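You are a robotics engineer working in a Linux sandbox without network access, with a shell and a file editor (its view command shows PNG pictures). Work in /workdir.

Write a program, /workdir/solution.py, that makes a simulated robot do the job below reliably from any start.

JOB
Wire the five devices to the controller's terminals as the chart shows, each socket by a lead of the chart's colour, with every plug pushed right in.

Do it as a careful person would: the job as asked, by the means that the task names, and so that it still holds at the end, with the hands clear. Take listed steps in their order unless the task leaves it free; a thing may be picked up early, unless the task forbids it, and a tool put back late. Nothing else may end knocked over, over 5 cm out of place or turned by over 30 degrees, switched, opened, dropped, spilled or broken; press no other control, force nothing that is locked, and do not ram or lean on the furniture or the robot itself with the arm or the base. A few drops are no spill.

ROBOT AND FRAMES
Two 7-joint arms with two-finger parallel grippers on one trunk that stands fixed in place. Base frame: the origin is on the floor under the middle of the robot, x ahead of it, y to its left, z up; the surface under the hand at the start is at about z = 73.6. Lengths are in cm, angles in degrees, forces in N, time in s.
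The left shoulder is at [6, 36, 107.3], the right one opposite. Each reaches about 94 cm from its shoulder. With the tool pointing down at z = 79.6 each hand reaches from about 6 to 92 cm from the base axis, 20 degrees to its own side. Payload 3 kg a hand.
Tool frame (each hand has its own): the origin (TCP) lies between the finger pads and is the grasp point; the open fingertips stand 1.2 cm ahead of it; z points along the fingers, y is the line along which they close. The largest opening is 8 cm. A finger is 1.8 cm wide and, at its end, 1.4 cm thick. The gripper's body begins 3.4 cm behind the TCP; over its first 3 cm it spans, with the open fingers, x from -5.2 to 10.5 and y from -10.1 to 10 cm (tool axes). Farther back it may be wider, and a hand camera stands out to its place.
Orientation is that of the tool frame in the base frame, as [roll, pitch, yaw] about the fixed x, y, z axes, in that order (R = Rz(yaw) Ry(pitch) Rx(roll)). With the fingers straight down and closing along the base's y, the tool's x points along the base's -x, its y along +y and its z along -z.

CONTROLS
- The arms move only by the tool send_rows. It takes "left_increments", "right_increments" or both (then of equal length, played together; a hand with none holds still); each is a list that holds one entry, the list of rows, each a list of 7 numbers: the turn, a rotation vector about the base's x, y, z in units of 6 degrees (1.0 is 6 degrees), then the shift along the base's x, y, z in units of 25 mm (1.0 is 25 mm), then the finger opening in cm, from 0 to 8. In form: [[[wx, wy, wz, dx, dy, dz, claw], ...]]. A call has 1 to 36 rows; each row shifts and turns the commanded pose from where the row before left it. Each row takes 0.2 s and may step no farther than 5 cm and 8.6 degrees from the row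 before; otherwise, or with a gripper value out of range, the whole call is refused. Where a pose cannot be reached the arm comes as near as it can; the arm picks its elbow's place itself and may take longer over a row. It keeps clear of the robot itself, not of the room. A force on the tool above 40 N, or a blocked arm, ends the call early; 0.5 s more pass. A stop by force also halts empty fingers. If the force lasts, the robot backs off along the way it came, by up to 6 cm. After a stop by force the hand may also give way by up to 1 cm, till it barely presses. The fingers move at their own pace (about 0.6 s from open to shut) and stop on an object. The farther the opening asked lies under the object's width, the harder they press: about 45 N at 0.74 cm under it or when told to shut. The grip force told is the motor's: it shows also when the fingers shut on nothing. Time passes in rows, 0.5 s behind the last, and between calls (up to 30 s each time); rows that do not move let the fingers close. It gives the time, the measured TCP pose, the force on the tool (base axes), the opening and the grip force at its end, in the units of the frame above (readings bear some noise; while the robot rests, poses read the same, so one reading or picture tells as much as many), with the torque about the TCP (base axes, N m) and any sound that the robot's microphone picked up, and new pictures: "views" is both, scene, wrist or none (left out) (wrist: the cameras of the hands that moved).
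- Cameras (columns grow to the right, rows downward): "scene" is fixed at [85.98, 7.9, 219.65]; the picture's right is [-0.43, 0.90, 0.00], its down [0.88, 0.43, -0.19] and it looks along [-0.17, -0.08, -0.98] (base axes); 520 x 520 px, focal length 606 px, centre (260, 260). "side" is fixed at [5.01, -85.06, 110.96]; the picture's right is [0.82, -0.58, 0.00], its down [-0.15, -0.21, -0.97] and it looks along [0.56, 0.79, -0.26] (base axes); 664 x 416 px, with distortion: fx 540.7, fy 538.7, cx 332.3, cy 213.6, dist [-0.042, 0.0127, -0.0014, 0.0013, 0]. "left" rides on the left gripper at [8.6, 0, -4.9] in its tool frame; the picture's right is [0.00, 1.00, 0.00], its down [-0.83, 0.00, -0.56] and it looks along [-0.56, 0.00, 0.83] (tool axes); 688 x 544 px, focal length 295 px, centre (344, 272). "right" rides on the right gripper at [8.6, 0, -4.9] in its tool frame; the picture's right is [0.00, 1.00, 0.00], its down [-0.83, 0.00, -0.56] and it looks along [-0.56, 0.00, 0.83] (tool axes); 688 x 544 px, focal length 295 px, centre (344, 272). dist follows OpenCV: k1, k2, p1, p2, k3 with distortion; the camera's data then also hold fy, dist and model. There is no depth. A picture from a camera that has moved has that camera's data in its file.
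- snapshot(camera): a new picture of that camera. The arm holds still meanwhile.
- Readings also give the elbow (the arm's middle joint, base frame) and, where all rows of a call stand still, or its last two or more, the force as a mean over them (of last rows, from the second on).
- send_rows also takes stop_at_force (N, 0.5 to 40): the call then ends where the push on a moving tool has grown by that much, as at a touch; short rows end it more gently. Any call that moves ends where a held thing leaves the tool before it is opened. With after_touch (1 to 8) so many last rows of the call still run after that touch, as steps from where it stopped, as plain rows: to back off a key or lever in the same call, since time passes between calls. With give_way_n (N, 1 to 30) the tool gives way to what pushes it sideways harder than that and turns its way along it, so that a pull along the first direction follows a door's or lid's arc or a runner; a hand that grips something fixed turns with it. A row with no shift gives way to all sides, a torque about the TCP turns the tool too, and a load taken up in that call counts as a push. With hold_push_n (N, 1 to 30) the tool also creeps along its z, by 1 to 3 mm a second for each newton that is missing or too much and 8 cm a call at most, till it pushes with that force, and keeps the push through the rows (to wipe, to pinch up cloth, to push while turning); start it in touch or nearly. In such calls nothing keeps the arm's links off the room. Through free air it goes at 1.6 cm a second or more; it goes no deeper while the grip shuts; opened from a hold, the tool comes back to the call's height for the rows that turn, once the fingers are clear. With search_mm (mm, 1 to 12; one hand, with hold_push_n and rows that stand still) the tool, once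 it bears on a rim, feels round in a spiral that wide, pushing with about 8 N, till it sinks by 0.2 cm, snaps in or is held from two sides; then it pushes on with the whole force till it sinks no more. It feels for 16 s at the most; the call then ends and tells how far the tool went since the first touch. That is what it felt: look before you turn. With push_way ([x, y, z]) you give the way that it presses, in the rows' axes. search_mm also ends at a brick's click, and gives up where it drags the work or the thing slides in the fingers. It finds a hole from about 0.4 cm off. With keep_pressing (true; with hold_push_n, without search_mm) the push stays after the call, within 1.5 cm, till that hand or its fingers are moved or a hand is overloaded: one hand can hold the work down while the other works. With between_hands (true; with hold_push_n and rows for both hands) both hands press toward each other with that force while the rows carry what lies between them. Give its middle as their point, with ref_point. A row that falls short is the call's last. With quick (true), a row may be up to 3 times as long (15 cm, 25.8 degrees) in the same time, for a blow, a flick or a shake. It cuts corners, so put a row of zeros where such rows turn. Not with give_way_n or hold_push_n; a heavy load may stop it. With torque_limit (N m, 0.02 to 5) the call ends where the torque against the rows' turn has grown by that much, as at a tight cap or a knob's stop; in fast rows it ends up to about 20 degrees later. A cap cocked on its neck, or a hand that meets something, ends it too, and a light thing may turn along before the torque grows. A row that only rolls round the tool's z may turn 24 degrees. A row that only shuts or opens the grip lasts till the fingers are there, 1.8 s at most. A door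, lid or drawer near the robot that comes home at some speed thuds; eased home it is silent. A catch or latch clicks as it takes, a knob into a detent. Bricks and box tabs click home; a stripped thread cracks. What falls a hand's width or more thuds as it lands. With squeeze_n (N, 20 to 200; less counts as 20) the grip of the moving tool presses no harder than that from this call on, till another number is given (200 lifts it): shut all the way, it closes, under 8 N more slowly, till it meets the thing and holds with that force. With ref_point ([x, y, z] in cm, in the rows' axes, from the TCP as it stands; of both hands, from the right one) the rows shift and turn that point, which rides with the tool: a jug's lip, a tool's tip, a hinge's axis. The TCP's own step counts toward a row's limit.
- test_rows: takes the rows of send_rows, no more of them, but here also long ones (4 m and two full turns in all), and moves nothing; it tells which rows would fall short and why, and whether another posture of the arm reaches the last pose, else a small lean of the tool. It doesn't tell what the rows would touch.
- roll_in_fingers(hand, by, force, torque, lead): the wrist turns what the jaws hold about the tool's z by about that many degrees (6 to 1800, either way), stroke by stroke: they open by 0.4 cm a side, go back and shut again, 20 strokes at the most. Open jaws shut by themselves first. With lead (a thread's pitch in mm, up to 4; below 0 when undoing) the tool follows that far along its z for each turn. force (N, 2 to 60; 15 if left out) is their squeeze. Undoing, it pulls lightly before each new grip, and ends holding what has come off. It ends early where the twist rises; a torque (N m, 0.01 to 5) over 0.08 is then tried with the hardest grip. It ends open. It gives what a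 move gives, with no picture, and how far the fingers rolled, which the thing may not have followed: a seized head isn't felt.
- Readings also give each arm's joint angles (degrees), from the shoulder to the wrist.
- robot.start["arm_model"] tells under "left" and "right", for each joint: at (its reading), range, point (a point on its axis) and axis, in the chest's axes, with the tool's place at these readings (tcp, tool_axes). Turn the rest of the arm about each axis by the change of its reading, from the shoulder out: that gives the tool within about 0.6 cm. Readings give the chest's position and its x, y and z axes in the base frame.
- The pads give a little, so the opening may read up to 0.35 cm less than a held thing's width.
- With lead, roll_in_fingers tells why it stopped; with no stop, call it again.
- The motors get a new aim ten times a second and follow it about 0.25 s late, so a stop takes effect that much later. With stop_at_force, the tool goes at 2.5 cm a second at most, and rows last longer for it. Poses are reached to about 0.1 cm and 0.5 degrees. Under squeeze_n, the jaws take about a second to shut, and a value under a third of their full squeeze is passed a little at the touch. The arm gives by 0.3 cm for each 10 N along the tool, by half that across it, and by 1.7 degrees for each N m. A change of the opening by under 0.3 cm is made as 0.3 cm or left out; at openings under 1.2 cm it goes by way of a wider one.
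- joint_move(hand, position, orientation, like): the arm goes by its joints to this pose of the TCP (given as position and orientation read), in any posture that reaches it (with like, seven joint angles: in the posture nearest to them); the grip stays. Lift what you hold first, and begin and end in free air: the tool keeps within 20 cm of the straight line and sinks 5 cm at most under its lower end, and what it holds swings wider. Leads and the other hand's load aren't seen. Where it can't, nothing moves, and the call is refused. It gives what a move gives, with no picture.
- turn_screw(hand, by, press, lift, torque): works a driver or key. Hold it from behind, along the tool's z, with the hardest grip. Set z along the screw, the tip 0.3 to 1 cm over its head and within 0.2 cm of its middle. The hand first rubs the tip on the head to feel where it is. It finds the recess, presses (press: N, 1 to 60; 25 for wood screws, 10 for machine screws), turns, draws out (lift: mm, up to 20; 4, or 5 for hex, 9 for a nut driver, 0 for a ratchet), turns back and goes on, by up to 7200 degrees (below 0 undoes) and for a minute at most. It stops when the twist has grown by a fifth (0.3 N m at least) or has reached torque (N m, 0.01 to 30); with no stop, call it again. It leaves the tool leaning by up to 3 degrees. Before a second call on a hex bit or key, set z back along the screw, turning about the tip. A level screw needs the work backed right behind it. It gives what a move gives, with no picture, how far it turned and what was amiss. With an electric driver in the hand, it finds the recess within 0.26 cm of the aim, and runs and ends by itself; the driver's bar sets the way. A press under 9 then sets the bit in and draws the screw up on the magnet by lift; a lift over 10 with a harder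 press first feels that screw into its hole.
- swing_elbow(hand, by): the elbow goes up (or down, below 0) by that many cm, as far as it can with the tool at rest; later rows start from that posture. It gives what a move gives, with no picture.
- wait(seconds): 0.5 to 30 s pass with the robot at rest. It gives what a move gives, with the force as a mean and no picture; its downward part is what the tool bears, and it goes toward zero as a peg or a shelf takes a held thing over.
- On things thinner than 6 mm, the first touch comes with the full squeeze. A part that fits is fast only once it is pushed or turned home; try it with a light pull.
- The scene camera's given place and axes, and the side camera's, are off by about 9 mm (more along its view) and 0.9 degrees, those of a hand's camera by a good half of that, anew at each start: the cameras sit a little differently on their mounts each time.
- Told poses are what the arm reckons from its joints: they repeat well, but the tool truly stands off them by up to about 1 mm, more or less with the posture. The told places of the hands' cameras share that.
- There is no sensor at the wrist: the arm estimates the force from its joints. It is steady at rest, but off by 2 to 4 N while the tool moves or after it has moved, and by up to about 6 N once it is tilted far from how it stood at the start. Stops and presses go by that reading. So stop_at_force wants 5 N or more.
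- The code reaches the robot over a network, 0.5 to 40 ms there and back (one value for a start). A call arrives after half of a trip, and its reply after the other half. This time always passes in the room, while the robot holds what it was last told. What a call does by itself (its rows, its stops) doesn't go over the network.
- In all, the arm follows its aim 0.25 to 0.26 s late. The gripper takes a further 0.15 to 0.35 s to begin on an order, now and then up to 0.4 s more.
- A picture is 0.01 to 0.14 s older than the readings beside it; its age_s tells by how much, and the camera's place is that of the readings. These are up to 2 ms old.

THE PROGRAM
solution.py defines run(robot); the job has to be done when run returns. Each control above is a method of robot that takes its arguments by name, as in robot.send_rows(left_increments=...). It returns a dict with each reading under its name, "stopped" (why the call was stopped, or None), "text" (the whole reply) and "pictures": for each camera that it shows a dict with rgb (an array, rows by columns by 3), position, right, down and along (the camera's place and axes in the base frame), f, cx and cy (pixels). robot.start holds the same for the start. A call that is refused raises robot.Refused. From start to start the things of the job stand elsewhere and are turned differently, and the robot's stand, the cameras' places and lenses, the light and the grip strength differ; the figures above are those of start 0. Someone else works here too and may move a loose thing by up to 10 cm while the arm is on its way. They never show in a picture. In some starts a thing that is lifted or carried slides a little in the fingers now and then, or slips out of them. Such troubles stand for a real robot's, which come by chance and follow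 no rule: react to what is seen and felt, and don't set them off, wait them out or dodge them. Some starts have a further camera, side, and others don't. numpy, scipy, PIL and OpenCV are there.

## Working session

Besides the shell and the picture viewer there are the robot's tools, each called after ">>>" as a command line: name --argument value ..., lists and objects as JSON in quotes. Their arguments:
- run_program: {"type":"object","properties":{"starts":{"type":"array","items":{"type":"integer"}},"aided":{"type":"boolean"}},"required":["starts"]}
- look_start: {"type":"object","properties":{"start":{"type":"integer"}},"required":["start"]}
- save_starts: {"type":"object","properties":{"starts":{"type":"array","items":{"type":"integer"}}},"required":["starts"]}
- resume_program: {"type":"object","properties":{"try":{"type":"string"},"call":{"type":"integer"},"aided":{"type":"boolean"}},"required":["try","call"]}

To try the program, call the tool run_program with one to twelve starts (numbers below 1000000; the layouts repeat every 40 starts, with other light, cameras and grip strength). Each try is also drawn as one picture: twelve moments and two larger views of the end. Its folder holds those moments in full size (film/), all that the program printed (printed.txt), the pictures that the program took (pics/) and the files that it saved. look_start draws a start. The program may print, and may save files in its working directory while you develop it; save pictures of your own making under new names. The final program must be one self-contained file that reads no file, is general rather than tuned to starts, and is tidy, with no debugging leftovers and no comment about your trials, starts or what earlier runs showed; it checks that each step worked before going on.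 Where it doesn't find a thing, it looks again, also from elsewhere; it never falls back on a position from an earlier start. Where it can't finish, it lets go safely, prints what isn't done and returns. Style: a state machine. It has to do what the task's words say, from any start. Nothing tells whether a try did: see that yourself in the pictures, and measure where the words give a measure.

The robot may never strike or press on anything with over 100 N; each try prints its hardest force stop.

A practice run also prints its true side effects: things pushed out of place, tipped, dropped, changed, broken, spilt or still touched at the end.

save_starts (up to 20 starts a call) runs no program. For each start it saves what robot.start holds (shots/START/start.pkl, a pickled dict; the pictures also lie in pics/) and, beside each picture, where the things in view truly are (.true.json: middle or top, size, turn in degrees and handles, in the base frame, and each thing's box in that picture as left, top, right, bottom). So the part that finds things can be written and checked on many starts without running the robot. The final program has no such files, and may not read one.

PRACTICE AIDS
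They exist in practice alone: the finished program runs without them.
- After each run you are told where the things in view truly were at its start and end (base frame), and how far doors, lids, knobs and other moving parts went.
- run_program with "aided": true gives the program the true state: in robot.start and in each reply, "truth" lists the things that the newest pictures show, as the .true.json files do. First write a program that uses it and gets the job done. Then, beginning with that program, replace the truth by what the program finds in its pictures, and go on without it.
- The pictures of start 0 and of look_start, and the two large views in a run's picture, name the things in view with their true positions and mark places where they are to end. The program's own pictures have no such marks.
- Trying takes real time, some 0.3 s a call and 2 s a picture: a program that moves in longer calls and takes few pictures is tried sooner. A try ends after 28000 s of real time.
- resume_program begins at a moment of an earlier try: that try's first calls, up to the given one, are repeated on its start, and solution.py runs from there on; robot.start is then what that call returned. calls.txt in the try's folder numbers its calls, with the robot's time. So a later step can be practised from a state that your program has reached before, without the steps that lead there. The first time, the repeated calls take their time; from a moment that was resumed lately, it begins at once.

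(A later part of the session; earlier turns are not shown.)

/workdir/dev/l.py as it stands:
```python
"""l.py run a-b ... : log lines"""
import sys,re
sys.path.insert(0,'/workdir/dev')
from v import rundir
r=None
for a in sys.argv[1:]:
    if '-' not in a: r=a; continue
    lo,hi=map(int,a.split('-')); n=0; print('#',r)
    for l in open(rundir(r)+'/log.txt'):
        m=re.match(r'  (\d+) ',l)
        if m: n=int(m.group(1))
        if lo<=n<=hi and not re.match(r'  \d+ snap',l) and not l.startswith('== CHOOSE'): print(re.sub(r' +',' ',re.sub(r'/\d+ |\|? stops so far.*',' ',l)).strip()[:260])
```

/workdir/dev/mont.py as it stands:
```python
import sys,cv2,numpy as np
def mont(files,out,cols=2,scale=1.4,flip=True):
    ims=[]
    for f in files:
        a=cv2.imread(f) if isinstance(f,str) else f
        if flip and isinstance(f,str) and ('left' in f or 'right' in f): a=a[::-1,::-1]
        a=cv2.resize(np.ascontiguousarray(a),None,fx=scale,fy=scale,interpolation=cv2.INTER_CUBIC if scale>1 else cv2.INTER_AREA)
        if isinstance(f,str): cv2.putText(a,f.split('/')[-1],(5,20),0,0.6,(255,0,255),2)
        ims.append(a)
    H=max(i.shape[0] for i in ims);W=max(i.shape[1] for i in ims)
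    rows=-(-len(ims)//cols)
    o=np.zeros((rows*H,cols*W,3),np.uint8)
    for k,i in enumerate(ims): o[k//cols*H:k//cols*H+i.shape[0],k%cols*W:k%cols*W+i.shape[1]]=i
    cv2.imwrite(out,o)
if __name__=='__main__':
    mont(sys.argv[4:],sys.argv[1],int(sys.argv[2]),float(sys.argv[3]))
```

```bash
cd /workdir; python3 dev/s.py 18; python3 dev/l.py 18.3 105-160 | cut -c1-150
```

```text
# 018_start3
  D1/1 CLE 97 FIN 99 GRAl18 102 CAR ALI 111 SWE ALI 113 INS srch PRE REL 127 129 133
  D1/2 UNP 135 CAR ALI 150 SWE ALI 152 INS PRE REL 167 169 171
  D1/3 UNP 173 CAR ALI 188 SWE ALI 190 INS srch PRE REL 205 207 209
  D1/4 UNP 211 CAR ALI 226 SET
  D1/5 CLE 232 FIN GRAl3 235 CAR ALI 242 SWE ALI 244 INS srch PRE REL 259 261 263
  D1/6 UNP 265 CAR ALI 280 SWE ALI 282 INS srch PRE REL 297 299 301 FIN
# 18.3
105 173.2 l[-4.21 32.12 1.64] y-64 t-0.4 F[ 1 -1 5] w1.98
106 173.9 l[-4.22 32.11 1.67] y-64 t-0.4 F[ 2 -1 3] w2.01
107 175.2 l[-4.22 32.11 1.67] y-64 t-0.4 F[ 2 -1 3] w1.18
== CARRY D1 try 1 left cost 3.54 [-4.19 32.09 1.5 ] y-64 t-0 yellow None
108 183.2 l[-10.08 5.26 23.99] y30 t-0.3 F[ 1 -1 1] w1.18
109 184.7 l[-5.15 13.24 14.99] y0 t-0.3 F[ 0 -2 2] w1.18
110 187.4 l[-5.12 13.28 4.35] y-0 t-0.4 F[ 1 -2 1] w1.18
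== ALIGN D1 try 1 off [-0.19 0. 1.03] lean -0.3 skew 0.0
FIT yellow [-4.91 13.31 3.31] y-0.2 p0.1 d [0.02 0.03 0. ] dy0.0 dp0.2 [0.99 0.03] c21
FIT yellow [-4.93 13.31 3.32] y-0.2 p1.5 d [0. 0.03 0.01] dy0.0 dp1.6 [0.99 0.02] c19
== SWEEP D1 try 1
112 192.8 l[-3.82 13.28 4.5 ] y0 t-0.5 F[ 1 -2 1] w1.18
== ALIGN D1 try 1 off [-0.21 0.03 1.03] lean -0.5 skew 0.0
FIT yellow [-3.64 13.31 3.46] y0.3 p0.2 d [-0.03 0.01 0. ] dy0.0 dp0.2 [0.99 0.04] c30
FIT yellow [-3.67 13.31 3.47] y0.3 p1.4 d [-0.05 0.01 0. ] dy0.0 dp1.4 [0.99 0.03] c29
114 193.9 l[-3.63 13.26 4.43] y-0 t-0.4 F[ 1 -1 2] w1.18
== INSERT D1 try 1 off [-0.18 0.03 1.03] lean -0.7 skew 0.0
115 195.4 l[-3.2 13.25 4.44] y-0 t-1.0 F[1 0 2] w1.18 STOP asked
116 199.4 l[-2.3 13.27 4.48] y-0 t-1.9 F[ 0 -1 2] w1.18 STOP it sank and bears again, or is held from two sides the left tool went since the first tou
== PRESS D1 try 1 short 0.49
117 201.5 l[-2.28 13.26 4.48] y-0 t-2.1 F[-8 1 4] w1.18
118 203.6 l[-2.22 13.26 4.48] y-0 t-2.3 F[-13 1 3] w1.18
119 205.7 l[-2.11 13.27 4.46] y-0 t-2.3 F[-17 1 2] w1.18
120 207.8 l[-2. 13.28 4.45] y-0 t-2.3 F[-22 1 2] w1.18
121 209.9 l[-1.85 13.27 4.44] y0 t-2.6 F[-24 0 0] w1.18
122 211.8 l[-1.63 13.26 4.42] y-0 t-2.2 F[-24 0 0] w1.18
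123 213.7 l[-1.54 13.28 4.44] y-0 t-1.8 F[-26 1 0] w1.18
124 214.4 l[-1.54 13.29 4.44] y-0 t-1.7 F[ 1 -1 1] w1.18
== RELEASE D1 try 1 short -0.28
125 216.0 l[-1.56 13.3 4.44] y0 t-1.6 F[ 1 -1 1] w1.98
126 217.5 l[-1.37 13.31 11.44] y0 t-1.7 F[1 0 1] w1.98
GAP D1 0.12
128 219.8 l[ 2.63 10.28 20.13] y0 t-0.3 F[ 2 -1 2] w1.98
GAP D1 0.14
130 221.8 l[-0.47 16.27 20.04] y0 t-0.1 F[ 1 -1 2] w1.98
131 224.4 l[-0.46 16.27 20.05] y0 t0.0 F[ 2 -1 2] w1.98 JOINT [-49 20 62 127 -24 46 35] [ 20 9 -7 128 2 43 17]
132 225.3 l[-0.47 16.27 20.04] y0 t0.0 F[ 2 -1 2] w1.98
GAP D1 0.10
== UNPLUG D1 try 2
134 227.5 l[-1.75 13.27 10.66] y-0 t0.0 F[ 1 -1 2] w1.98
GAP D1 0.07
136 230.3 l[-1.87 13.29 5.87] y0 t0.0 F[ 0 -1 2] w1.98
137 231.6 l[-1.88 13.3 4.06] y0 t-0.1 F[1 0 1] w1.98
138 232.9 l[-1.87 13.27 3.72] y0 t-0.1 F[1 0 1] w1.98
139 234.2 l[-1.9 13.27 3.71] y-0 t-0.1 F[2 0 0] w1.18
140 236.3 l[-1.95 13.27 3.72] y-0 t0.0 F[6 0 0] w1.18
141 238.4 l[-2.06 13.28 3.72] y0 t0.1 F[12 0 0] w1.18
142 240.6 l[-2.64 13.28 3.7 ] y-0 t0.0 F[ 5 -1 1] w1.18
143 242.7 l[-3.07 13.27 3.71] y-0 t-0.1 F[ 0 -1 3] w1.18
144 244.8 l[-3.4 13.2 3.86] y-0 t-0.1 F[ 1 -2 0] w1.18
145 245.5 l[-3.41 13.2 3.84] y-0 t-0.1 F[ 1 -2 1] w1.18
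146 253.2 l[-7.03 13.32 17.67] y-0 t-0.1 F[1 0 2] w1.18
147 257.1 l[-6.97 13.35 26.17] y-0 t-0.1 F[ 1 -1 1] w1.18
== CARRY D1 try 2 left cost 0.00 [-1.87 13.28 3.68] y0 t0 yellow None
148 262.0 l[-5. 13.31 15.15] y0 t0.2 F[ 1 -1 2] w1.18
149 264.9 l[-5.06 13.37 3.88] y0 t0.2 F[ 1 -1 3] w1.18
== ALIGN D1 try 2 off [-0.19 0. 0.32] lean -0.1 skew 0.0
FIT yellow [-4.96 13.39 3.56] y0.2 p0.2 d [-0.09 0.03 -0. ] dy0.0 dp-0.1 [1. 0.02] c17
FIT yellow [-4.97 13.39 3.56] y0.2 p0.2 d [-0.1 0.03 0. ] dy0.0 dp-0.1 [1. 0.02] c15
== SWEEP D1 try 2
151 270.3 l[-3.69 13.23 3.71] y-0 t-0.2 F[ 1 -1 2] w1.18
== ALIGN D1 try 2 off [-0.1 0.03 0.32] lean -0.0 skew 0.0
FIT yellow [-3.58 13.25 3.38] y-0.3 p0.0 d [ 0.01 -0. 0. ] dy0.0 dp0.2 [1. 0.02] c17
FIT yellow [-3.59 13.25 3.39] y-0.3 p0.7 d [ 0. -0. 0.] dy0.0 dp0.9 [0.99 0.02] c17
153 271.5 l[-3.6 13.23 3.71] y0 t-0.2 F[1 0 2] w1.18
== INSERT D1 try 2 off [-0.11 0.02 0.32] lean -0.2 skew 0.0
154 273.2 l[-2.64 13.27 3.72] y0 t-0.3 F[-5 0 5] w1.18
155 275.3 l[-2.33 13.25 3.74] y0 t-0.4 F[-3 1 1] w1.18
156 276.0 l[-2.33 13.25 3.73] y0 t-0.2 F[1 1 2] w1.18
== PRESS D1 try 2 short 0.57
157 278.1 l[-2.28 13.27 3.75] y-0 t-0.6 F[-6 1 1] w1.18
158 280.2 l[-2.17 13.28 3.71] y-0 t-0.7 F[-13 1 4] w1.18
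159 282.3 l[-2.09 13.25 3.73] y0 t-0.7 F[-17 0 3] w1.18
160 284.4 l[-1.96 13.25 3.72] y0 t-0.5 F[-21 0 3] w1.18
```

```bash
cd /workdir && wc -l src/*.py && cat src/p5_job.py
```

```text
  212 src/p0_head.py
  190 src/p1_rig.py
  305 src/p2_bench.py
  329 src/p3_leads.py
  316 src/p4_plan.py
  609 src/p5_job.py
 1961 total


# ---------------------------------------------------------------- the job

class State(Enum):
    LOCATE = auto()
    SURVEY = auto()
    READ_CHART = auto()
    CHOOSE = auto()
    CLEAR = auto()
    FIND_LEAD = auto()
    FIND_END = auto()
    TUG = auto()
    GRASP = auto()
    CARRY = auto()
    ALIGN = auto()
    SWEEP = auto()
    INSERT = auto()
    PRESS = auto()
    RELEASE = auto()
    PUSH_FROM_BEHIND = auto()
    SET_DOWN = auto()
    UNPLUG = auto()
    INSPECT = auto()
    FINISH = auto()
    DONE = auto()


def socket_name(socket):
    row, index = socket
    return f"terminal {index + 1}" if row == TERMINAL_ROW else f"device {index // 2 + 1}{'AB'[index % 2]}"


class Job:
    """The state machine: each state is a method that gives the next state."""

    def __init__(self, robot):
        self.bench = Bench()
        self.rig = Rig(robot, self.bench)
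        self.seats, self.mates = {}, {}  # by socket, in the order of work
        self.seated, self.doubtful, self.tries = set(), set(), Counter()
        self.clutter, self.tried = np.zeros((0, 3)), []
        self.socket = self.grip = self.hold = self.scene = None
        self.attempts = self.sweeps = self.pushes = self.inspections = 0
        self.first_views = iter(((-18, 17, 20, -15, 15), (-19, 19, 22, -25, 12), (-22, 16, 26, 0, 12),
                                 (-16, 22, 19, -35, 15), (-12, 17, 22, -5, 15), (-20, 17, 20, -20, 15)))

    def step(self, state):
        return getattr(self, state.name.lower())()

    @property
    def hand(self):
        return self.grip.hand

    @property
    def seat(self):
        return self.seats[self.socket]

    @property
    def anchor(self):
        """The other end of the lead in work, if that is plugged in."""
        mate = self.mates[self.socket]
        return self.seats[mate] if mate in self.seated else None

    @property
    def leaning(self):
        """Whether the hand has to lean back from a plug above the socket."""
        return self.socket[0] == DEVICE_ROW and (TERMINAL_ROW, self.socket[1]) in self.seated

    def holds_plug(self):
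        return abs(self.rig.width(self.hand) - 2 * PLUG_RADIUS * self.bench.scale + 0.1) < 0.2

    def view_with_both(self, x, y, z, yaw, tilt):
        """Brings the hands to mirrored poses; gives their (hand, camera) views."""
        poses = {hand: Pose([x, SIDE[hand] * y, z], SIDE[hand] * yaw, tilt) for hand in HANDS}
        self.rig.move_both({hand: [self.rig.within_reach(hand, pose)]
                            for hand, pose in poses.items()}, settle=2)
        return [(hand, self.rig.picture(hand)) for hand in HANDS]

    def travel(self, hand, pose):
        """Takes a hand to a pose, untwisting its arm where that is safe; tells whether it got there."""
        for _ in range(2):
            arrived = self.rig.move(hand, *route(self.rig, hand, pose), settle=2)
            if not self.rig.untwist(hand) or arrived:
                break
        return arrived

    def park(self, hand):
        pose = self.rig.within_reach(hand, Pose([-10.0, 56.0 * SIDE[hand], 26.0]))
        if not self.rig.is_at(hand, pose):
            self.travel(hand, pose)

    def go(self, hand, pose):
        self.park(OTHER[hand])
        return self.travel(hand, pose)

    def look(self, hand):
        scene = Scene(self.rig.sight(hand), [self.seats[socket] for socket in self.seated])
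        unseen = scene.camera.read(scene.open_view, self.clutter) < 0.5
        self.clutter = np.vstack([self.clutter[unseen], thinned(scene.points, 0.3)])
        return scene

    def locate(self):
        """Looks at the bench from one place after another, till both hands' cameras show the unit."""
        self.rig.opening = dict.fromkeys(HANDS, WIDE_OPEN)
        self.rig.move_both({hand: [Pose([-18.0, 17.0 * SIDE[hand], 32.0], 0.0, 10.0)] for hand in HANDS})
        found = any(self.bench.locate(self.view_with_both(*pose)) for pose in self.first_views)
        return State.SURVEY if found else State.FINISH

    def survey(self):
        """Measures the sockets' places and the cameras' mounts from close by."""
        rig, bench = self.rig, self.bench
        views = [(hand, told) for hand, told, _, _ in bench.sightings]
        views += self.view_with_both(-7, 14.5, 14, 10, 20)
        views += self.view_with_both(-12, 24, 14, -40, 15)
        rig.opening = dict.fromkeys(HANDS, PICK_OPENING)
        on_tool = {hand: [] for hand in HANDS}
        for pose in ((-9, 22, 13, -90, 0), (-3, 20, 22, 0, -21)):
            for hand, told in self.view_with_both(*pose):
                place, axes = rig.reading(hand)
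                on_tool[hand].append(told.placed((told.position - place) @ axes, axes.T @ told.axes))
                views.append((hand, told))
        if not bench.fit(views) or len(bench.sightings) < len(views) - 2:
            return State.LOCATE
        for hand, told in views[-2:]:
            bench.sight_fingers(hand, on_tool[hand], rig.width(hand))
            bench.measure_grey(hand, told)
        bench.adjust()
        bench.outline_unit()
        for hand in HANDS:
            self.look(hand)
        return State.READ_CHART

    def read_chart(self):
        rig, bench = self.rig, self.bench
        rig.opening = dict.fromkeys(HANDS, WIDE_OPEN)
        for x, y, z, tilt in ((6, 14, 40, 20), (2, 15, 44, 16), (6, 17, 37, 24)):
            poses = {hand: Pose([x, SIDE[hand] * y, z], 0.0, tilt) for hand in HANDS}
            rig.move_both({hand: [rig.within_reach(hand, poses[hand])] for hand in HANDS}, settle=2)
            sights = [rig.sight(hand) for hand in HANDS]
            place = find_chart(sights)
            terminals = read_chart(sights, place, bench)
            if terminals:
                break
        else:
            return State.FINISH
        bench.solids.append(chart_stand(place))
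        for device, terminal in enumerate(terminals):
            ends = (DEVICE_ROW, device), (TERMINAL_ROW, terminal)
            for socket, mate in (ends, ends[::-1]):
                middle = bench.socket(*socket) - PLUG_MIDDLE * bench.scale * INWARD
                self.seats[socket] = Plug(TERMINAL_COLOURS[terminal], bench.scale, middle, 0.0)
                self.mates[socket] = mate
        return State.CHOOSE

    def choose(self):
        self.bench.outline_plugs([self.seats[socket] for socket in self.seated if socket[0] == row]
                                 for row in (DEVICE_ROW, TERMINAL_ROW))
        for socket, mate in self.mates.items():
            due = socket not in self.seated and (socket[0] == DEVICE_ROW or mate in self.seated)
            if (due or socket in self.doubtful) and self.tries[socket] < TRIES_PER_SOCKET:
                if socket != self.socket:
                    self.socket, self.tried = socket, []
                self.tries[socket] += 1
                if not due:
                    return State.UNPLUG
                return State.FIND_END if self.anchor else State.CLEAR
        return State.INSPECT

    def holds(self):
        """The cost of holding a plug for the socket, by each able hand, lean and place on the barrel.

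        A leaning hand reaches farther. A plug that can't go in as it is held has to be set down
        near the socket and taken anew.
        """
        rig, strains = self.rig, {}
        for hand, lean in itertools.product(HANDS, LEANS[-1:] if self.leaning else LEANS):
            spare = STRETCHED - rig.span(hand, grip_pose(self.seat.middle, 0.0, lean))
            lays = self.anchor or rig.span(hand, touchdown(self.seat.middle)) < STRETCHED
            strains[hand, lean] = (0.08 * lean + 0.1 * max(0.0, 10.0 - spare) + 50.0 * (not lays)
                                   + 0.5 * max(0.0, 3.0 - spare) + 100.0 * (spare < 0.5))
        least = min(strains.values())
        strains = {key: strain - least for key, strain in strains.items() if strain < least + 25.0}
        costs = {}
        for (hand, _), lean, behind in itertools.product(strains, LEANS, BARREL_GRIPS):
            if (hand, lean) not in strains or self.leaning and behind < 2.0:
                cost = REGRIP_COST + 0.02 * lean + 0.5 * abs(behind - 1.75)
            else:
                cost = 1.4 * math.tanh(strains[hand, lean]) + abs(behind - (2.2 if lean > 10 else 1.75))
            costs[hand, lean, behind] = cost
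        return costs

    def coming(self):
        """The device seats from the one in work on."""
        return [seat for socket, seat in self.seats.items()
                if socket[0] == DEVICE_ROW and socket >= self.socket and socket not in self.seated]

    def look_down(self, y):
        hand = "left" if y > -6.0 else "right"
        self.go(hand, self.rig.within_reach(hand, viewpoint(-11.0, y)))
        return self.look(hand)

    def loose_leads(self, scene, colour):
        anchors, loops = [], []
        for socket in sorted(self.seated):
            seat, mate = self.seats[socket], self.mates[socket]
            if seat.colour == colour and mate in self.seated:
                loops.append((seat, self.seats[mate]))
            elif seat.colour == colour:
                anchors.append(seat)
        return scene.loose_leads(colour, anchors, loops)

    def take_best(self, grips, scene):
        """Settles on the cheapest grip that is in reach; gives the state that carries it out."""
        def cost(grip):
            near = 0.9 if grip.plug else 2.0
            return grip.cost + 2.0 * sum(length(grip.pose.place - at) < near for at in self.tried)

        for grip in sorted((grip for grip in grips if grip.cost < np.inf), key=cost)[:25]:
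            self.park(OTHER[grip.hand])
            if self.rig.can_reach(grip.hand, *route(self.rig, grip.hand, grip.above()), *grip.path()):
                self.grip, self.scene = grip, scene
                self.tried.append(grip.pose.place)
                return State.GRASP if grip.plug else State.TUG
        return None

    def clear(self):
        """Draws loose leads out of the way of the next one."""
        self.scene = scene = self.look_down(self.seat.middle[1] - 7.0)
        if self.tries[self.socket] > 4:
            return State.FIND_LEAD
        grips = [grip for colour in COLOURS if colour != self.seat.colour
                 for lead in self.loose_leads(scene, colour)
                 if trespass(self.seat, lead.points) > 1.0
                 for grip in tugs(self.rig, scene, lead, self.clutter, HANDS, self.coming())]
        return self.take_best(grips, scene) or State.FIND_LEAD

    def scenes(self, sides):
        for hand in sides:
            for pose in (viewpoint(-9.0, 24.0 * SIDE[hand]), Pose([6.0, 32.0 * SIDE[hand], 30.0])):
                self.go(hand, self.rig.within_reach(hand, pose))
                yield self.look(hand)

    def candidates(self):
        """Scenes with loose leads of the socket's colour, in the order in which to use them.

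        First come those that are in the way, or will be before the colour's next turn; then
        those on the side that the work is leaving; last those that show only in part.
        """
        colour, later = self.seat.colour, self.coming()[1:]
        between = list(itertools.takewhile(lambda seat: seat.colour != colour, later))
        seen = [(self.scene, lead) for lead in self.loose_leads(self.scene, colour)]
        for seats in ([self.seat], between):
            yield self.scene, [lead for _, lead in seen if lead.partner
                               and any(trespass(seat, lead.points) > 0.0 for seat in seats)]
        right_first = between == later and self.seat.middle[1] < 0.0
        for scene in self.scenes(HANDS[::-1] if right_first else HANDS):
            leads = self.loose_leads(scene, colour)
            seen += [(scene, lead) for lead in leads if not lead.partner]
            yield scene, [lead for lead in leads if lead.partner]
        seen.sort(key=lambda each: (not each[1].partner, not each[1].plug, -len(each[1].points)))
        for scene, lead in seen:
            yield scene, [lead]

    def find_lead(self):
        for scene, leads in self.candidates():
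            state = self.take_any(scene, leads)
            if state:
                return state
        self.tries[self.socket] += 4
        return State.CHOOSE

    def take_any(self, scene, leads):
        """Takes the plug of one of the leads, the nearest if possible, or tugs it free."""
        rig, holds, grips = self.rig, self.holds(), []
        for lead in leads:
            ways = list(plug_grips(rig, scene, lead.plug, holds)) if lead.plug else []
            if self.tried or min((grip.cost for grip in ways), default=9.0) > 2.5:
                ways += tugs(rig, scene, lead, self.clutter, hands_of(holds))
            remote = 0.4 * length(lead.points.mean(axis=0) + 13.0 * INWARD)
            grips += [replace(grip, cost=grip.cost + remote) for grip in ways]
        return self.take_best(grips, scene)

    def find_end(self):
        """Looks for the free end of the lead in work; if that can't be had, the lead is laid anew."""
        for beside in (-7.0, -16.0) if len(self.tried) < 6 else ():
            scene = self.look_down(self.anchor.middle[1] + beside)
            plug, _ = scene.pair_off(self.seat.colour, [self.anchor])[self.anchor]
            grips = plug_grips(self.rig, scene, plug, self.holds()) if plug else []
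            state = self.take_best(grips, scene)
            if state:
                return state
        self.doubtful.add(self.mates[self.socket])
        self.tried = []
        return State.CHOOSE

    def close_on(self, grip):
        """Eases the fingers down to the grip, off anything that they touch, and shuts them."""
        rig, hand = self.rig, grip.hand
        self.grip, rig.opening[hand] = grip, grip.opening
        if not rig.move(hand, grip.above(2.2), speed=SLOW, settle=1, stop_at_force=ENTERING_FORCE):
            return
        unloaded = rig.force(hand)[2]
        if rig.move(hand, grip.above(0.35), speed=SLOW, stop_at_force=TOUCH_FORCE):
            rig.move(hand, grip.pose, speed=0.5, stop_at_force=TOUCH_FORCE)
        if rig.reply["stopped"] or rig.force(hand)[2] > unloaded + 1.5:
            rig.move(hand, rig.pose(hand).shifted(0.04 * UP))
        if length(rig.pose(hand).place - grip.pose.place) < 0.4:
            rig.grip(hand, 0.0)

    def let_go(self):
        rig, hand = self.rig, self.hand
        rig.grip(hand, max(PICK_OPENING, rig.opening[hand]))
        pose = rig.pose(hand)
        rig.move(hand, pose.shifted(-HOVER * pose.axes[:, 2]), speed=8.0)
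        return State.CHOOSE

    def hover(self):
        """Goes to above the chosen grip; tells whether the hand got there."""
        self.rig.opening[self.hand] = self.grip.opening
        return self.go(self.hand, self.grip.above())

    def give_up(self, grip):
        """Marks a grip that a closer look has ruled out."""
        self.tried += [grip.pose.place] * 2
        return State.CHOOSE

    def look_from_above(self, hand, place):
        """Looks at a place as steeply as the arm's reach, the unit and the chart allow."""
        for height, tilt in itertools.product((25.0, 32.0, 41.0), (-21.0, -5.0)):
            wanted = viewpoint(place[0], place[1], tilt, height)
            pose = self.rig.within_reach(hand, wanted)
            in_view = tilt > -10.0 or length(pose.place - wanted.place) < 6.0
            if in_view and hand_gap(self.bench, pose) > 3.0:
                break
        self.go(hand, pose)
        return self.look(hand)

    def tug(self):
        """Looks at the chosen cable from above, where its height can't deceive, and draws it."""
        rig, plan, place = self.rig, self.grip, self.tried.pop()
        scene = self.look_from_above(plan.hand, place)
        lift = HOIST_HEIGHT if self.tries[self.socket] % 4 == 0 else plan.lift
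        grips = [with_pull(rig, grip, plan.pull, lift, 0.4 * length(spot - place))
                 for lead in self.loose_leads(scene, plan.colour)
                 for spot in thinned(lead.points, 0.7) if length(spot - place) < 5.0
                 for grip in cable_grips(rig, scene, plan.colour, spot, [plan.hand])]
        if not self.take_best(grips, scene):
            return self.give_up(plan)
        if length(self.grip.pose.place - place) > 1.0:
            self.tried.append(place)
        if not self.hover():
            return State.CHOOSE
        self.close_on(self.grip)
        if rig.opening[self.hand] == 0.0:
            rig.move(self.hand, *self.grip.onward(), speed=SLOW, stop_at_force=TOUCH_FORCE)
        return self.let_go()

    def grasp(self):
        """Looks at the chosen plug from close by and takes it, if it is still there."""
        rig, plan = self.rig, self.grip
        if not self.hover():
            return State.CHOOSE
        scene = Scene(rig.sight(self.hand), [self.seats[socket] for socket in self.seated])
        sights = [self.scene.sight, scene.sight]
        plug, _ = fit_plug(sights, plan.plug, PROPPED_SPREAD)
        if plug.middle[2] < PLUG_RADIUS + 0.18:
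            plug, _ = fit_plug(sights[1:], plan.plug, LYING_SPREAD)
        grips = [grip for grip in plug_grips(rig, scene, plug, self.holds())
                 if grip.hand == plan.hand and abs(grip.pose.yaw - plan.pose.yaw) < 45.0]
        if not grips or min(sight.agreement(plug)[0] for sight in sights) < 0.75:
            return self.give_up(plan)
        self.close_on(min(grips, key=lambda grip: grip.cost))
        return State.CARRY if self.take_hold(plug) else self.let_go()

    def take_hold(self, plug):
        """Notes how the plug sits in the shut fingers; tells whether they have it."""
        self.hold = Hold(self.rig.pose(self.hand), plug)
        self.hold.offset[1] = self.hold.skew = 0.0
        self.attempts = self.sweeps = self.pushes = 0
        return self.holds_plug()

    def sits_well(self):
        """Whether the plug can go into its socket as it is held."""
        least_lean, most_behind = (9.0, -0.15) if self.leaning else (-10.0, 0.6)
        return least_lean < self.hold.lean < 27.0 and self.hold.offset[0] < most_behind

    def short_of_home(self, distance):
        """The pose that has the held plug so far from being right in."""
        return self.hold.pose_for(self.seat).shifted(-distance * INWARD)

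    def stand_off(self):
        return self.short_of_home(PIN_LENGTH + STAND_OFF[self.socket[0]])

    def shortfall(self):
        return (self.short_of_home(0.0).place - self.rig.pose(self.hand).place) @ INWARD

    def carry(self):
        rig, hand, goal = self.rig, self.hand, self.stand_off()
        path = (looping_path if self.anchor else laying_path)(rig, hand, goal)
        above = rig.move(hand, *(rig.within_reach(hand, pose, 3.0) for pose in path), speed=CARRYING)
        if not self.holds_plug():
            return self.let_go()
        if not above and not self.attempts and rig.untwist(hand):
            self.attempts += 1
            return State.CARRY
        arrived = above and self.sits_well() and rig.move(hand, goal, speed=6.0, settle=2)
        return State.ALIGN if arrived else State.SET_DOWN

    def see_hold(self, sight):
        """Measures how the plug sits in the fingers; tells whether it shows there."""
        pose = self.rig.pose(self.hand)
        if self.socket[0] == TERMINAL_ROW:
            sight.ignore_ring(self.socket)
        guess, pivot = self.hold.plug_at(pose), PLUG_MIDDLE - self.hold.offset[0]
        plug, misfit = fit_plug([sight], guess, HELD_SPREAD, pivot)
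        slipped, slipped_misfit = fit_plug([sight], guess, SLIPPED_SPREAD, pivot)
        doubt = 15.0 * (slipped.pitch < guess.pitch)  # a highlight on its front looks like a dip
        if slipped_misfit + doubt < 0.6 * misfit:
            plug = slipped
        self.hold = Hold(pose, plug)
        return sight.shows(plug, 0.75) and abs(self.hold.offset[1]) < 0.3

    def align(self):
        rig, hand = self.rig, self.hand
        if not self.holds_plug():
            return self.let_go()
        sight = rig.sight(hand)
        if self.attempts >= 3 or not (self.see_hold(sight) and self.sits_well()):
            return State.SET_DOWN
        swept = self.shortfall() < PIN_LENGTH + 0.8
        if self.socket[0] == DEVICE_ROW and not swept and self.sweeps < 3:
            if sight.cable_before(self.seat, self.hold.plug_at(rig.pose(hand))):
                return State.SWEEP
        for distance in (0.8, 0.25)[int(swept):]:
            rig.move(hand, self.short_of_home(PIN_LENGTH + distance), speed=SLOW, settle=1)
        return State.INSERT

    def sweep(self):
        """Comes down anew, close to the socket, and brushes a cable away from it."""
        right, down, left = SWEEPS[0]
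        close = self.short_of_home(PIN_LENGTH + 0.4)
        path = [close.shifted([0.0, y, z])
                for y, z in ((-right, 3.5), (-right, -down), (left, -down), (left, 0.0), (0.0, 0.0))]
        self.sweeps += 1
        swept = self.rig.move(self.hand, self.stand_off().shifted(3.5 * UP), *path,
                              speed=SLOW, settle=2, stop_at_force=TOUCH_FORCE)
        return State.ALIGN if swept else self.back_off()

    def back_off(self):
        for distance, speed in ((0.0, SLOW), (2.0, 6.0), (0.0, 6.0)):
            self.rig.move(self.hand, self.stand_off().shifted(-distance * INWARD), speed=speed, settle=1)
        return State.ALIGN

    def slide(self, gap, most):
        """Works the held plug along its socket, wiggling it and giving way sideways, till this gap
        is left or it stalls at the force `most`. Tells whether the socket guided it all the way.
        """
        rig, hand = self.rig, self.hand
        line, way = rig.pose(hand), np.sign(self.shortfall() - gap)
        stalls, guided = 0, True
        while guided and stalls < 5 and way * (self.shortfall() - gap) > 0.05:
            before, force = self.shortfall(), rig.force(hand)
            pose, aim = rig.pose(hand), rig.commanded(hand)
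            step = 0.7 * force / STIFFNESS + 0.5 * (line.place - pose.place)
            step[0] = way * min(0.75 * (most + way * force[0]) / STIFFNESS,
                                abs(before - gap) + 0.05, 0.3)
            goal = Pose(aim.place + step, aim.yaw + 0.5 * (line.yaw - pose.yaw),
                        aim.tilt + 0.5 * (line.tilt - pose.tilt))
            wiggle = [goal.shifted(0.2 * heading(90, angle)) for angle in range(0, 360, 60)]
            guided = rig.move(hand, *wiggle, goal, speed=1.5, tolerance=1.5)
            guided &= length((rig.pose(hand).place - line.place)[1:]) < 0.4
            if way * (before - self.shortfall()) < 0.04:
                stalls += 3 if "snap" in rig.sounds else 1
        rig.move(hand, rig.pose(hand))
        return guided

    def insert(self):
        """Brings the pin into the socket, feeling for the hole if it meets the rim."""
        rig, hand = self.rig, self.hand
        self.attempts += 1
        rig.sounds.discard("snap")
        rig.move(hand, self.short_of_home(ENTERED), speed=1.0, stop_at_force=TOUCH_FORCE)
        if self.shortfall() > ENTERED + 0.4:
            rig.stay(hand, 2, hold_push_n=12.0, search_mm=4, push_way=self.bench.axes[:, 0].tolist())
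            if not rig.reply["stopped"] and "snap" not in rig.sounds:
                return self.back_off()
        guided = self.shortfall() < ENTERED + 0.1 or self.slide(ENTERED, ENTERING_FORCE)
        entered = guided and self.shortfall() < ENTERED + 0.3
        return State.PRESS if entered or "snap" in rig.sounds else self.back_off()

    def press(self):
        """Pushes the plug home by the grip that the hand has."""
        self.slide(min(self.shortfall(), 0.0) - 0.3, PUSH_FORCE)
        return State.RELEASE

    def gap_seen(self, sight, socket):
        """How far the socket's plug is seen to stand out; infinite if none shows in line with it."""
        if socket[0] == TERMINAL_ROW:
            sight.ignore_ring(socket)
        seat = self.seats[socket]
        plug, _ = fit_plug([sight], seat, SEATED_SPREAD)
        return (seat.middle - plug.middle) @ INWARD if sight.shows(plug) else np.inf

    def sight_of_plugs(self, hand, x, y):
        self.go(hand, self.rig.within_reach(hand, viewpoint(x, y, 0.0, 25.0)))
        return self.rig.sight(hand)

    def release(self):
        """Lets go of the plug and looks whether it is right in; if in doubt, from other places too."""
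        self.let_go()
        snapped = "snap" in self.rig.sounds
        gap = self.gap_seen(self.rig.sight(self.hand), self.socket)
        if PINCHING < gap < PIN_LENGTH and not snapped and not self.pushes:
            return State.PUSH_FROM_BEHIND
        if gap > RIGHT_IN / 2:
            sights = (self.sight_of_plugs(self.hand, x, self.seat.middle[1] + beside)
                      for x, beside in ((-6.0, -3.0), (-9.0, 3.0)))
            gap = min(self.gap_seen(sight, self.socket) for sight in sights)
        self.seated.add(self.socket)
        if RIGHT_IN < gap < np.inf or not snapped and (gap == np.inf or self.tries[self.socket] < 6):
            self.doubtful.add(self.socket)
        return State.CHOOSE

    def push_from_behind(self):
        """Shuts the fingers loosely round the plug's neck and pushes on the barrel's rear."""
        rig, hand = self.rig, self.hand
        plug = self.seat.drawn_back(ENTERED + 0.5)
        pose = grip_pose(plug.point(NECK_GRIP), 0.0, np.clip(self.hold.lean, 0.0, 10.0))
        self.pushes += 1
        if rig.move(hand, pose.shifted([0.0, -self.hold.offset[1], 0.0]), speed=SLOW, settle=1):
            rig.grip(hand, NECK_OPENING)
            self.hold = Hold(rig.pose(hand), plug)
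            self.slide(-0.9, PUSH_FORCE)
        return State.RELEASE

    def set_down(self):
        """Lays the held plug on the bench, to be taken anew."""
        rig, hand = self.rig, self.hand
        goal = Pose([-12.0, self.seat.middle[1] - 9.0, 0.0], -55.0)
        if self.anchor:
            goal = Pose(landing_place(self.anchor), TAIL_YAW)
        path = rig.pose(hand).at_height(14.0), goal.at_height(14.0), goal.at_height(4.5)
        rig.move(hand, *(rig.within_reach(hand, pose, 3.0) for pose in path), speed=CARRYING)
        rig.move(hand, rig.pose(hand).at_height(2.4), speed=SLOW, stop_at_force=TOUCH_FORCE)
        return self.let_go()

    def unplug(self):
        """Draws the plug out of the socket, to plug it in anew."""
        rig, holds = self.rig, self.holds()
        hand, lean, behind = min(holds, key=holds.get)
        pose = grip_pose(self.seat.point(behind), 0.0, lean)
        self.grip = Grip(0.0, hand, pose, PICK_OPENING, self.seat.colour, self.seat)
        if not self.hover():
            return State.CHOOSE
        gap = self.gap_seen(rig.sight(hand), self.socket)
        standing = gap if gap < PIN_LENGTH else 0.0
        self.close_on(replace(self.grip, pose=pose.shifted(-standing * INWARD)))
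        rig.sounds.discard("snap")
        if self.take_hold(self.seat.drawn_back(standing)):
            self.slide(PIN_LENGTH, PUSH_FORCE)
        out = self.holds_plug() and self.shortfall() > ENTERED + 0.5
        if out or gap > PIN_LENGTH and rig.width(hand) < NECK_OPENING:
            self.seated.discard(self.socket)
            self.doubtful.discard(self.socket)
        if not out:
            return self.let_go()
        clear = self.stand_off().shifted(-2.0 * INWARD)
        onward = self.stand_off() if self.anchor else clear.at_height(HANGING_HEIGHT - 10.0)
        if not rig.move(hand, clear, onward, speed=SLOW, stop_at_force=ENTERING_FORCE):
            return State.SET_DOWN
        return State.ALIGN if self.anchor else State.CARRY

    def inspect(self):
        """Looks at all the plugs, and gives what isn't done a few more tries."""
        rig, gaps = self.rig, dict.fromkeys(self.seated, np.inf)
        rig.opening = dict.fromkeys(HANDS, WIDE_OPEN)
        for hand, (x, y) in itertools.product(HANDS, ((-6.0, 4.0), (-10.0, 11.0))):
            sight = self.sight_of_plugs(hand, x, y * SIDE[hand])
            gaps = {socket: min(gap, self.gap_seen(sight, socket)) for socket, gap in gaps.items()}
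        self.doubtful = {socket for socket, gap in gaps.items() if gap > RIGHT_IN
                         and (gap < np.inf or "pop" in rig.sounds or socket in self.doubtful)}
        self.inspections += 1
        if not self.not_done() or self.inspections > 2:
            return State.FINISH
        self.tries = Counter(dict.fromkeys(self.seats, TRIES_PER_SOCKET // 2))
        return State.CHOOSE

    def not_done(self):
        return [socket for socket in self.seats if socket not in self.seated - self.doubtful]

    def finish(self):
        if not self.seats:
            print("Nothing is wired: the sockets or the chart could not be made out.")
            return State.DONE
        self.rig.opening = dict.fromkeys(HANDS, WIDE_OPEN)
        for hand in HANDS:
            self.park(hand)
        if self.not_done():
            print("Not plugged right in:", ", ".join(map(socket_name, self.not_done())))
        else:
            print("All ten leads are plugged in as the chart shows.")
        return State.DONE


def run(robot):
    job, state = Job(robot), State.LOCATE
    while state is not State.DONE:
        state = job.step(state)
```

```bash
cd /workdir && python3 dev/l.py 18.3 95-160 | cut -c1-260
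```

```text
# 18.3
96 156.4 l[-4.7 6.26 22.26] y0 t-21.0 F[ 0 -2 3] w2.01
== FIND_LEAD D1 try 1
98 160.5 l[-2.7 24.03 22.35] y0 t-21.0 F[ 1 -2 3] w2.01
== GRASP D1 try 1 left cost 18.90 [-4.26 32.19 1.5 ] y-64 t0 yellow None
101 166.9 l[-4.32 32.27 8.43] y-64 t0.1 F[ 1 -1 1] w2.01
FIT yellow [-4.15 31.99 0.69] y-64.3 p-0.9 d [0.07 0.01 0.05] dy0.2 dp-1.0 [0.98 0. 0.99 0. ] c7
103 170.6 l[-4.24 32.08 3.75] y-64 t0.1 F[ 1 -2 1] w2.01
104 171.9 l[-4.21 32.08 1.83] y-64 t-0.4 F[ 2 -1 2] w2.01
105 173.2 l[-4.21 32.12 1.64] y-64 t-0.4 F[ 1 -1 5] w1.98
106 173.9 l[-4.22 32.11 1.67] y-64 t-0.4 F[ 2 -1 3] w2.01
107 175.2 l[-4.22 32.11 1.67] y-64 t-0.4 F[ 2 -1 3] w1.18
== CARRY D1 try 1 left cost 3.54 [-4.19 32.09 1.5 ] y-64 t-0 yellow None
108 183.2 l[-10.08 5.26 23.99] y30 t-0.3 F[ 1 -1 1] w1.18
109 184.7 l[-5.15 13.24 14.99] y0 t-0.3 F[ 0 -2 2] w1.18
110 187.4 l[-5.12 13.28 4.35] y-0 t-0.4 F[ 1 -2 1] w1.18
== ALIGN D1 try 1 off [-0.19 0. 1.03] lean -0.3 skew 0.0
FIT yellow [-4.91 13.31 3.31] y-0.2 p0.1 d [0.02 0.03 0. ] dy0.0 dp0.2 [0.99 0.03] c21
FIT yellow [-4.93 13.31 3.32] y-0.2 p1.5 d [0. 0.03 0.01] dy0.0 dp1.6 [0.99 0.02] c19
== SWEEP D1 try 1
112 192.8 l[-3.82 13.28 4.5 ] y0 t-0.5 F[ 1 -2 1] w1.18
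== ALIGN D1 try 1 off [-0.21 0.03 1.03] lean -0.5 skew 0.0
FIT yellow [-3.64 13.31 3.46] y0.3 p0.2 d [-0.03 0.01 0. ] dy0.0 dp0.2 [0.99 0.04] c30
FIT yellow [-3.67 13.31 3.47] y0.3 p1.4 d [-0.05 0.01 0. ] dy0.0 dp1.4 [0.99 0.03] c29
114 193.9 l[-3.63 13.26 4.43] y-0 t-0.4 F[ 1 -1 2] w1.18
== INSERT D1 try 1 off [-0.18 0.03 1.03] lean -0.7 skew 0.0
115 195.4 l[-3.2 13.25 4.44] y-0 t-1.0 F[1 0 2] w1.18 STOP asked
116 199.4 l[-2.3 13.27 4.48] y-0 t-1.9 F[ 0 -1 2] w1.18 STOP it sank and bears again, or is held from two sides the left tool went since the first touch: [0.56, 0.05, 0.05]
== PRESS D1 try 1 short 0.49
117 201.5 l[-2.28 13.26 4.48] y-0 t-2.1 F[-8 1 4] w1.18
118 203.6 l[-2.22 13.26 4.48] y-0 t-2.3 F[-13 1 3] w1.18
119 205.7 l[-2.11 13.27 4.46] y-0 t-2.3 F[-17 1 2] w1.18
120 207.8 l[-2. 13.28 4.45] y-0 t-2.3 F[-22 1 2] w1.18
121 209.9 l[-1.85 13.27 4.44] y0 t-2.6 F[-24 0 0] w1.18
122 211.8 l[-1.63 13.26 4.42] y-0 t-2.2 F[-24 0 0] w1.18
123 213.7 l[-1.54 13.28 4.44] y-0 t-1.8 F[-26 1 0] w1.18
124 214.4 l[-1.54 13.29 4.44] y-0 t-1.7 F[ 1 -1 1] w1.18
== RELEASE D1 try 1 short -0.28
125 216.0 l[-1.56 13.3 4.44] y0 t-1.6 F[ 1 -1 1] w1.98
126 217.5 l[-1.37 13.31 11.44] y0 t-1.7 F[1 0 1] w1.98
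GAP D1 0.12
128 219.8 l[ 2.63 10.28 20.13] y0 t-0.3 F[ 2 -1 2] w1.98
GAP D1 0.14
130 221.8 l[-0.47 16.27 20.04] y0 t-0.1 F[ 1 -1 2] w1.98
131 224.4 l[-0.46 16.27 20.05] y0 t0.0 F[ 2 -1 2] w1.98 JOINT [-49 20 62 127 -24 46 35] [ 20 9 -7 128 2 43 17]
132 225.3 l[-0.47 16.27 20.04] y0 t0.0 F[ 2 -1 2] w1.98
GAP D1 0.10
== UNPLUG D1 try 2
134 227.5 l[-1.75 13.27 10.66] y-0 t0.0 F[ 1 -1 2] w1.98
GAP D1 0.07
136 230.3 l[-1.87 13.29 5.87] y0 t0.0 F[ 0 -1 2] w1.98
137 231.6 l[-1.88 13.3 4.06] y0 t-0.1 F[1 0 1] w1.98
138 232.9 l[-1.87 13.27 3.72] y0 t-0.1 F[1 0 1] w1.98
139 234.2 l[-1.9 13.27 3.71] y-0 t-0.1 F[2 0 0] w1.18
140 236.3 l[-1.95 13.27 3.72] y-0 t0.0 F[6 0 0] w1.18
141 238.4 l[-2.06 13.28 3.72] y0 t0.1 F[12 0 0] w1.18
142 240.6 l[-2.64 13.28 3.7 ] y-0 t0.0 F[ 5 -1 1] w1.18
143 242.7 l[-3.07 13.27 3.71] y-0 t-0.1 F[ 0 -1 3] w1.18
144 244.8 l[-3.4 13.2 3.86] y-0 t-0.1 F[ 1 -2 0] w1.18
145 245.5 l[-3.41 13.2 3.84] y-0 t-0.1 F[ 1 -2 1] w1.18
146 253.2 l[-7.03 13.32 17.67] y-0 t-0.1 F[1 0 2] w1.18
147 257.1 l[-6.97 13.35 26.17] y-0 t-0.1 F[ 1 -1 1] w1.18
== CARRY D1 try 2 left cost 0.00 [-1.87 13.28 3.68] y0 t0 yellow None
148 262.0 l[-5. 13.31 15.15] y0 t0.2 F[ 1 -1 2] w1.18
149 264.9 l[-5.06 13.37 3.88] y0 t0.2 F[ 1 -1 3] w1.18
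== ALIGN D1 try 2 off [-0.19 0. 0.32] lean -0.1 skew 0.0
FIT yellow [-4.96 13.39 3.56] y0.2 p0.2 d [-0.09 0.03 -0. ] dy0.0 dp-0.1 [1. 0.02] c17
FIT yellow [-4.97 13.39 3.56] y0.2 p0.2 d [-0.1 0.03 0. ] dy0.0 dp-0.1 [1. 0.02] c15
== SWEEP D1 try 2
151 270.3 l[-3.69 13.23 3.71] y-0 t-0.2 F[ 1 -1 2] w1.18
== ALIGN D1 try 2 off [-0.1 0.03 0.32] lean -0.0 skew 0.0
FIT yellow [-3.58 13.25 3.38] y-0.3 p0.0 d [ 0.01 -0. 0. ] dy0.0 dp0.2 [1. 0.02] c17
FIT yellow [-3.59 13.25 3.39] y-0.3 p0.7 d [ 0. -0. 0.] dy0.0 dp0.9 [0.99 0.02] c17
153 271.5 l[-3.6 13.23 3.71] y0 t-0.2 F[1 0 2] w1.18
== INSERT D1 try 2 off [-0.11 0.02 0.32] lean -0.2 skew 0.0
154 273.2 l[-2.64 13.27 3.72] y0 t-0.3 F[-5 0 5] w1.18
155 275.3 l[-2.33 13.25 3.74] y0 t-0.4 F[-3 1 1] w1.18
156 276.0 l[-2.33 13.25 3.73] y0 t-0.2 F[1 1 2] w1.18
== PRESS D1 try 2 short 0.57
157 278.1 l[-2.28 13.27 3.75] y-0 t-0.6 F[-6 1 1] w1.18
158 280.2 l[-2.17 13.28 3.71] y-0 t-0.7 F[-13 1 4] w1.18
159 282.3 l[-2.09 13.25 3.73] y0 t-0.7 F[-17 0 3] w1.18
160 284.4 l[-1.96 13.25 3.72] y0 t-0.5 F[-21 0 3] w1.18
```

```bash
cd /workdir && python3 dev/v.py 18.3 4 2 crop=234,0,454,240 111 113 150 152 && cp tmp/m.png tmp/m1.png && python3 dev/v.py 18.3 3 2 crop=204,100,484,380 127 129 135 && cp tmp/m.png tmp/m2.png
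```

```text
(no output)
```

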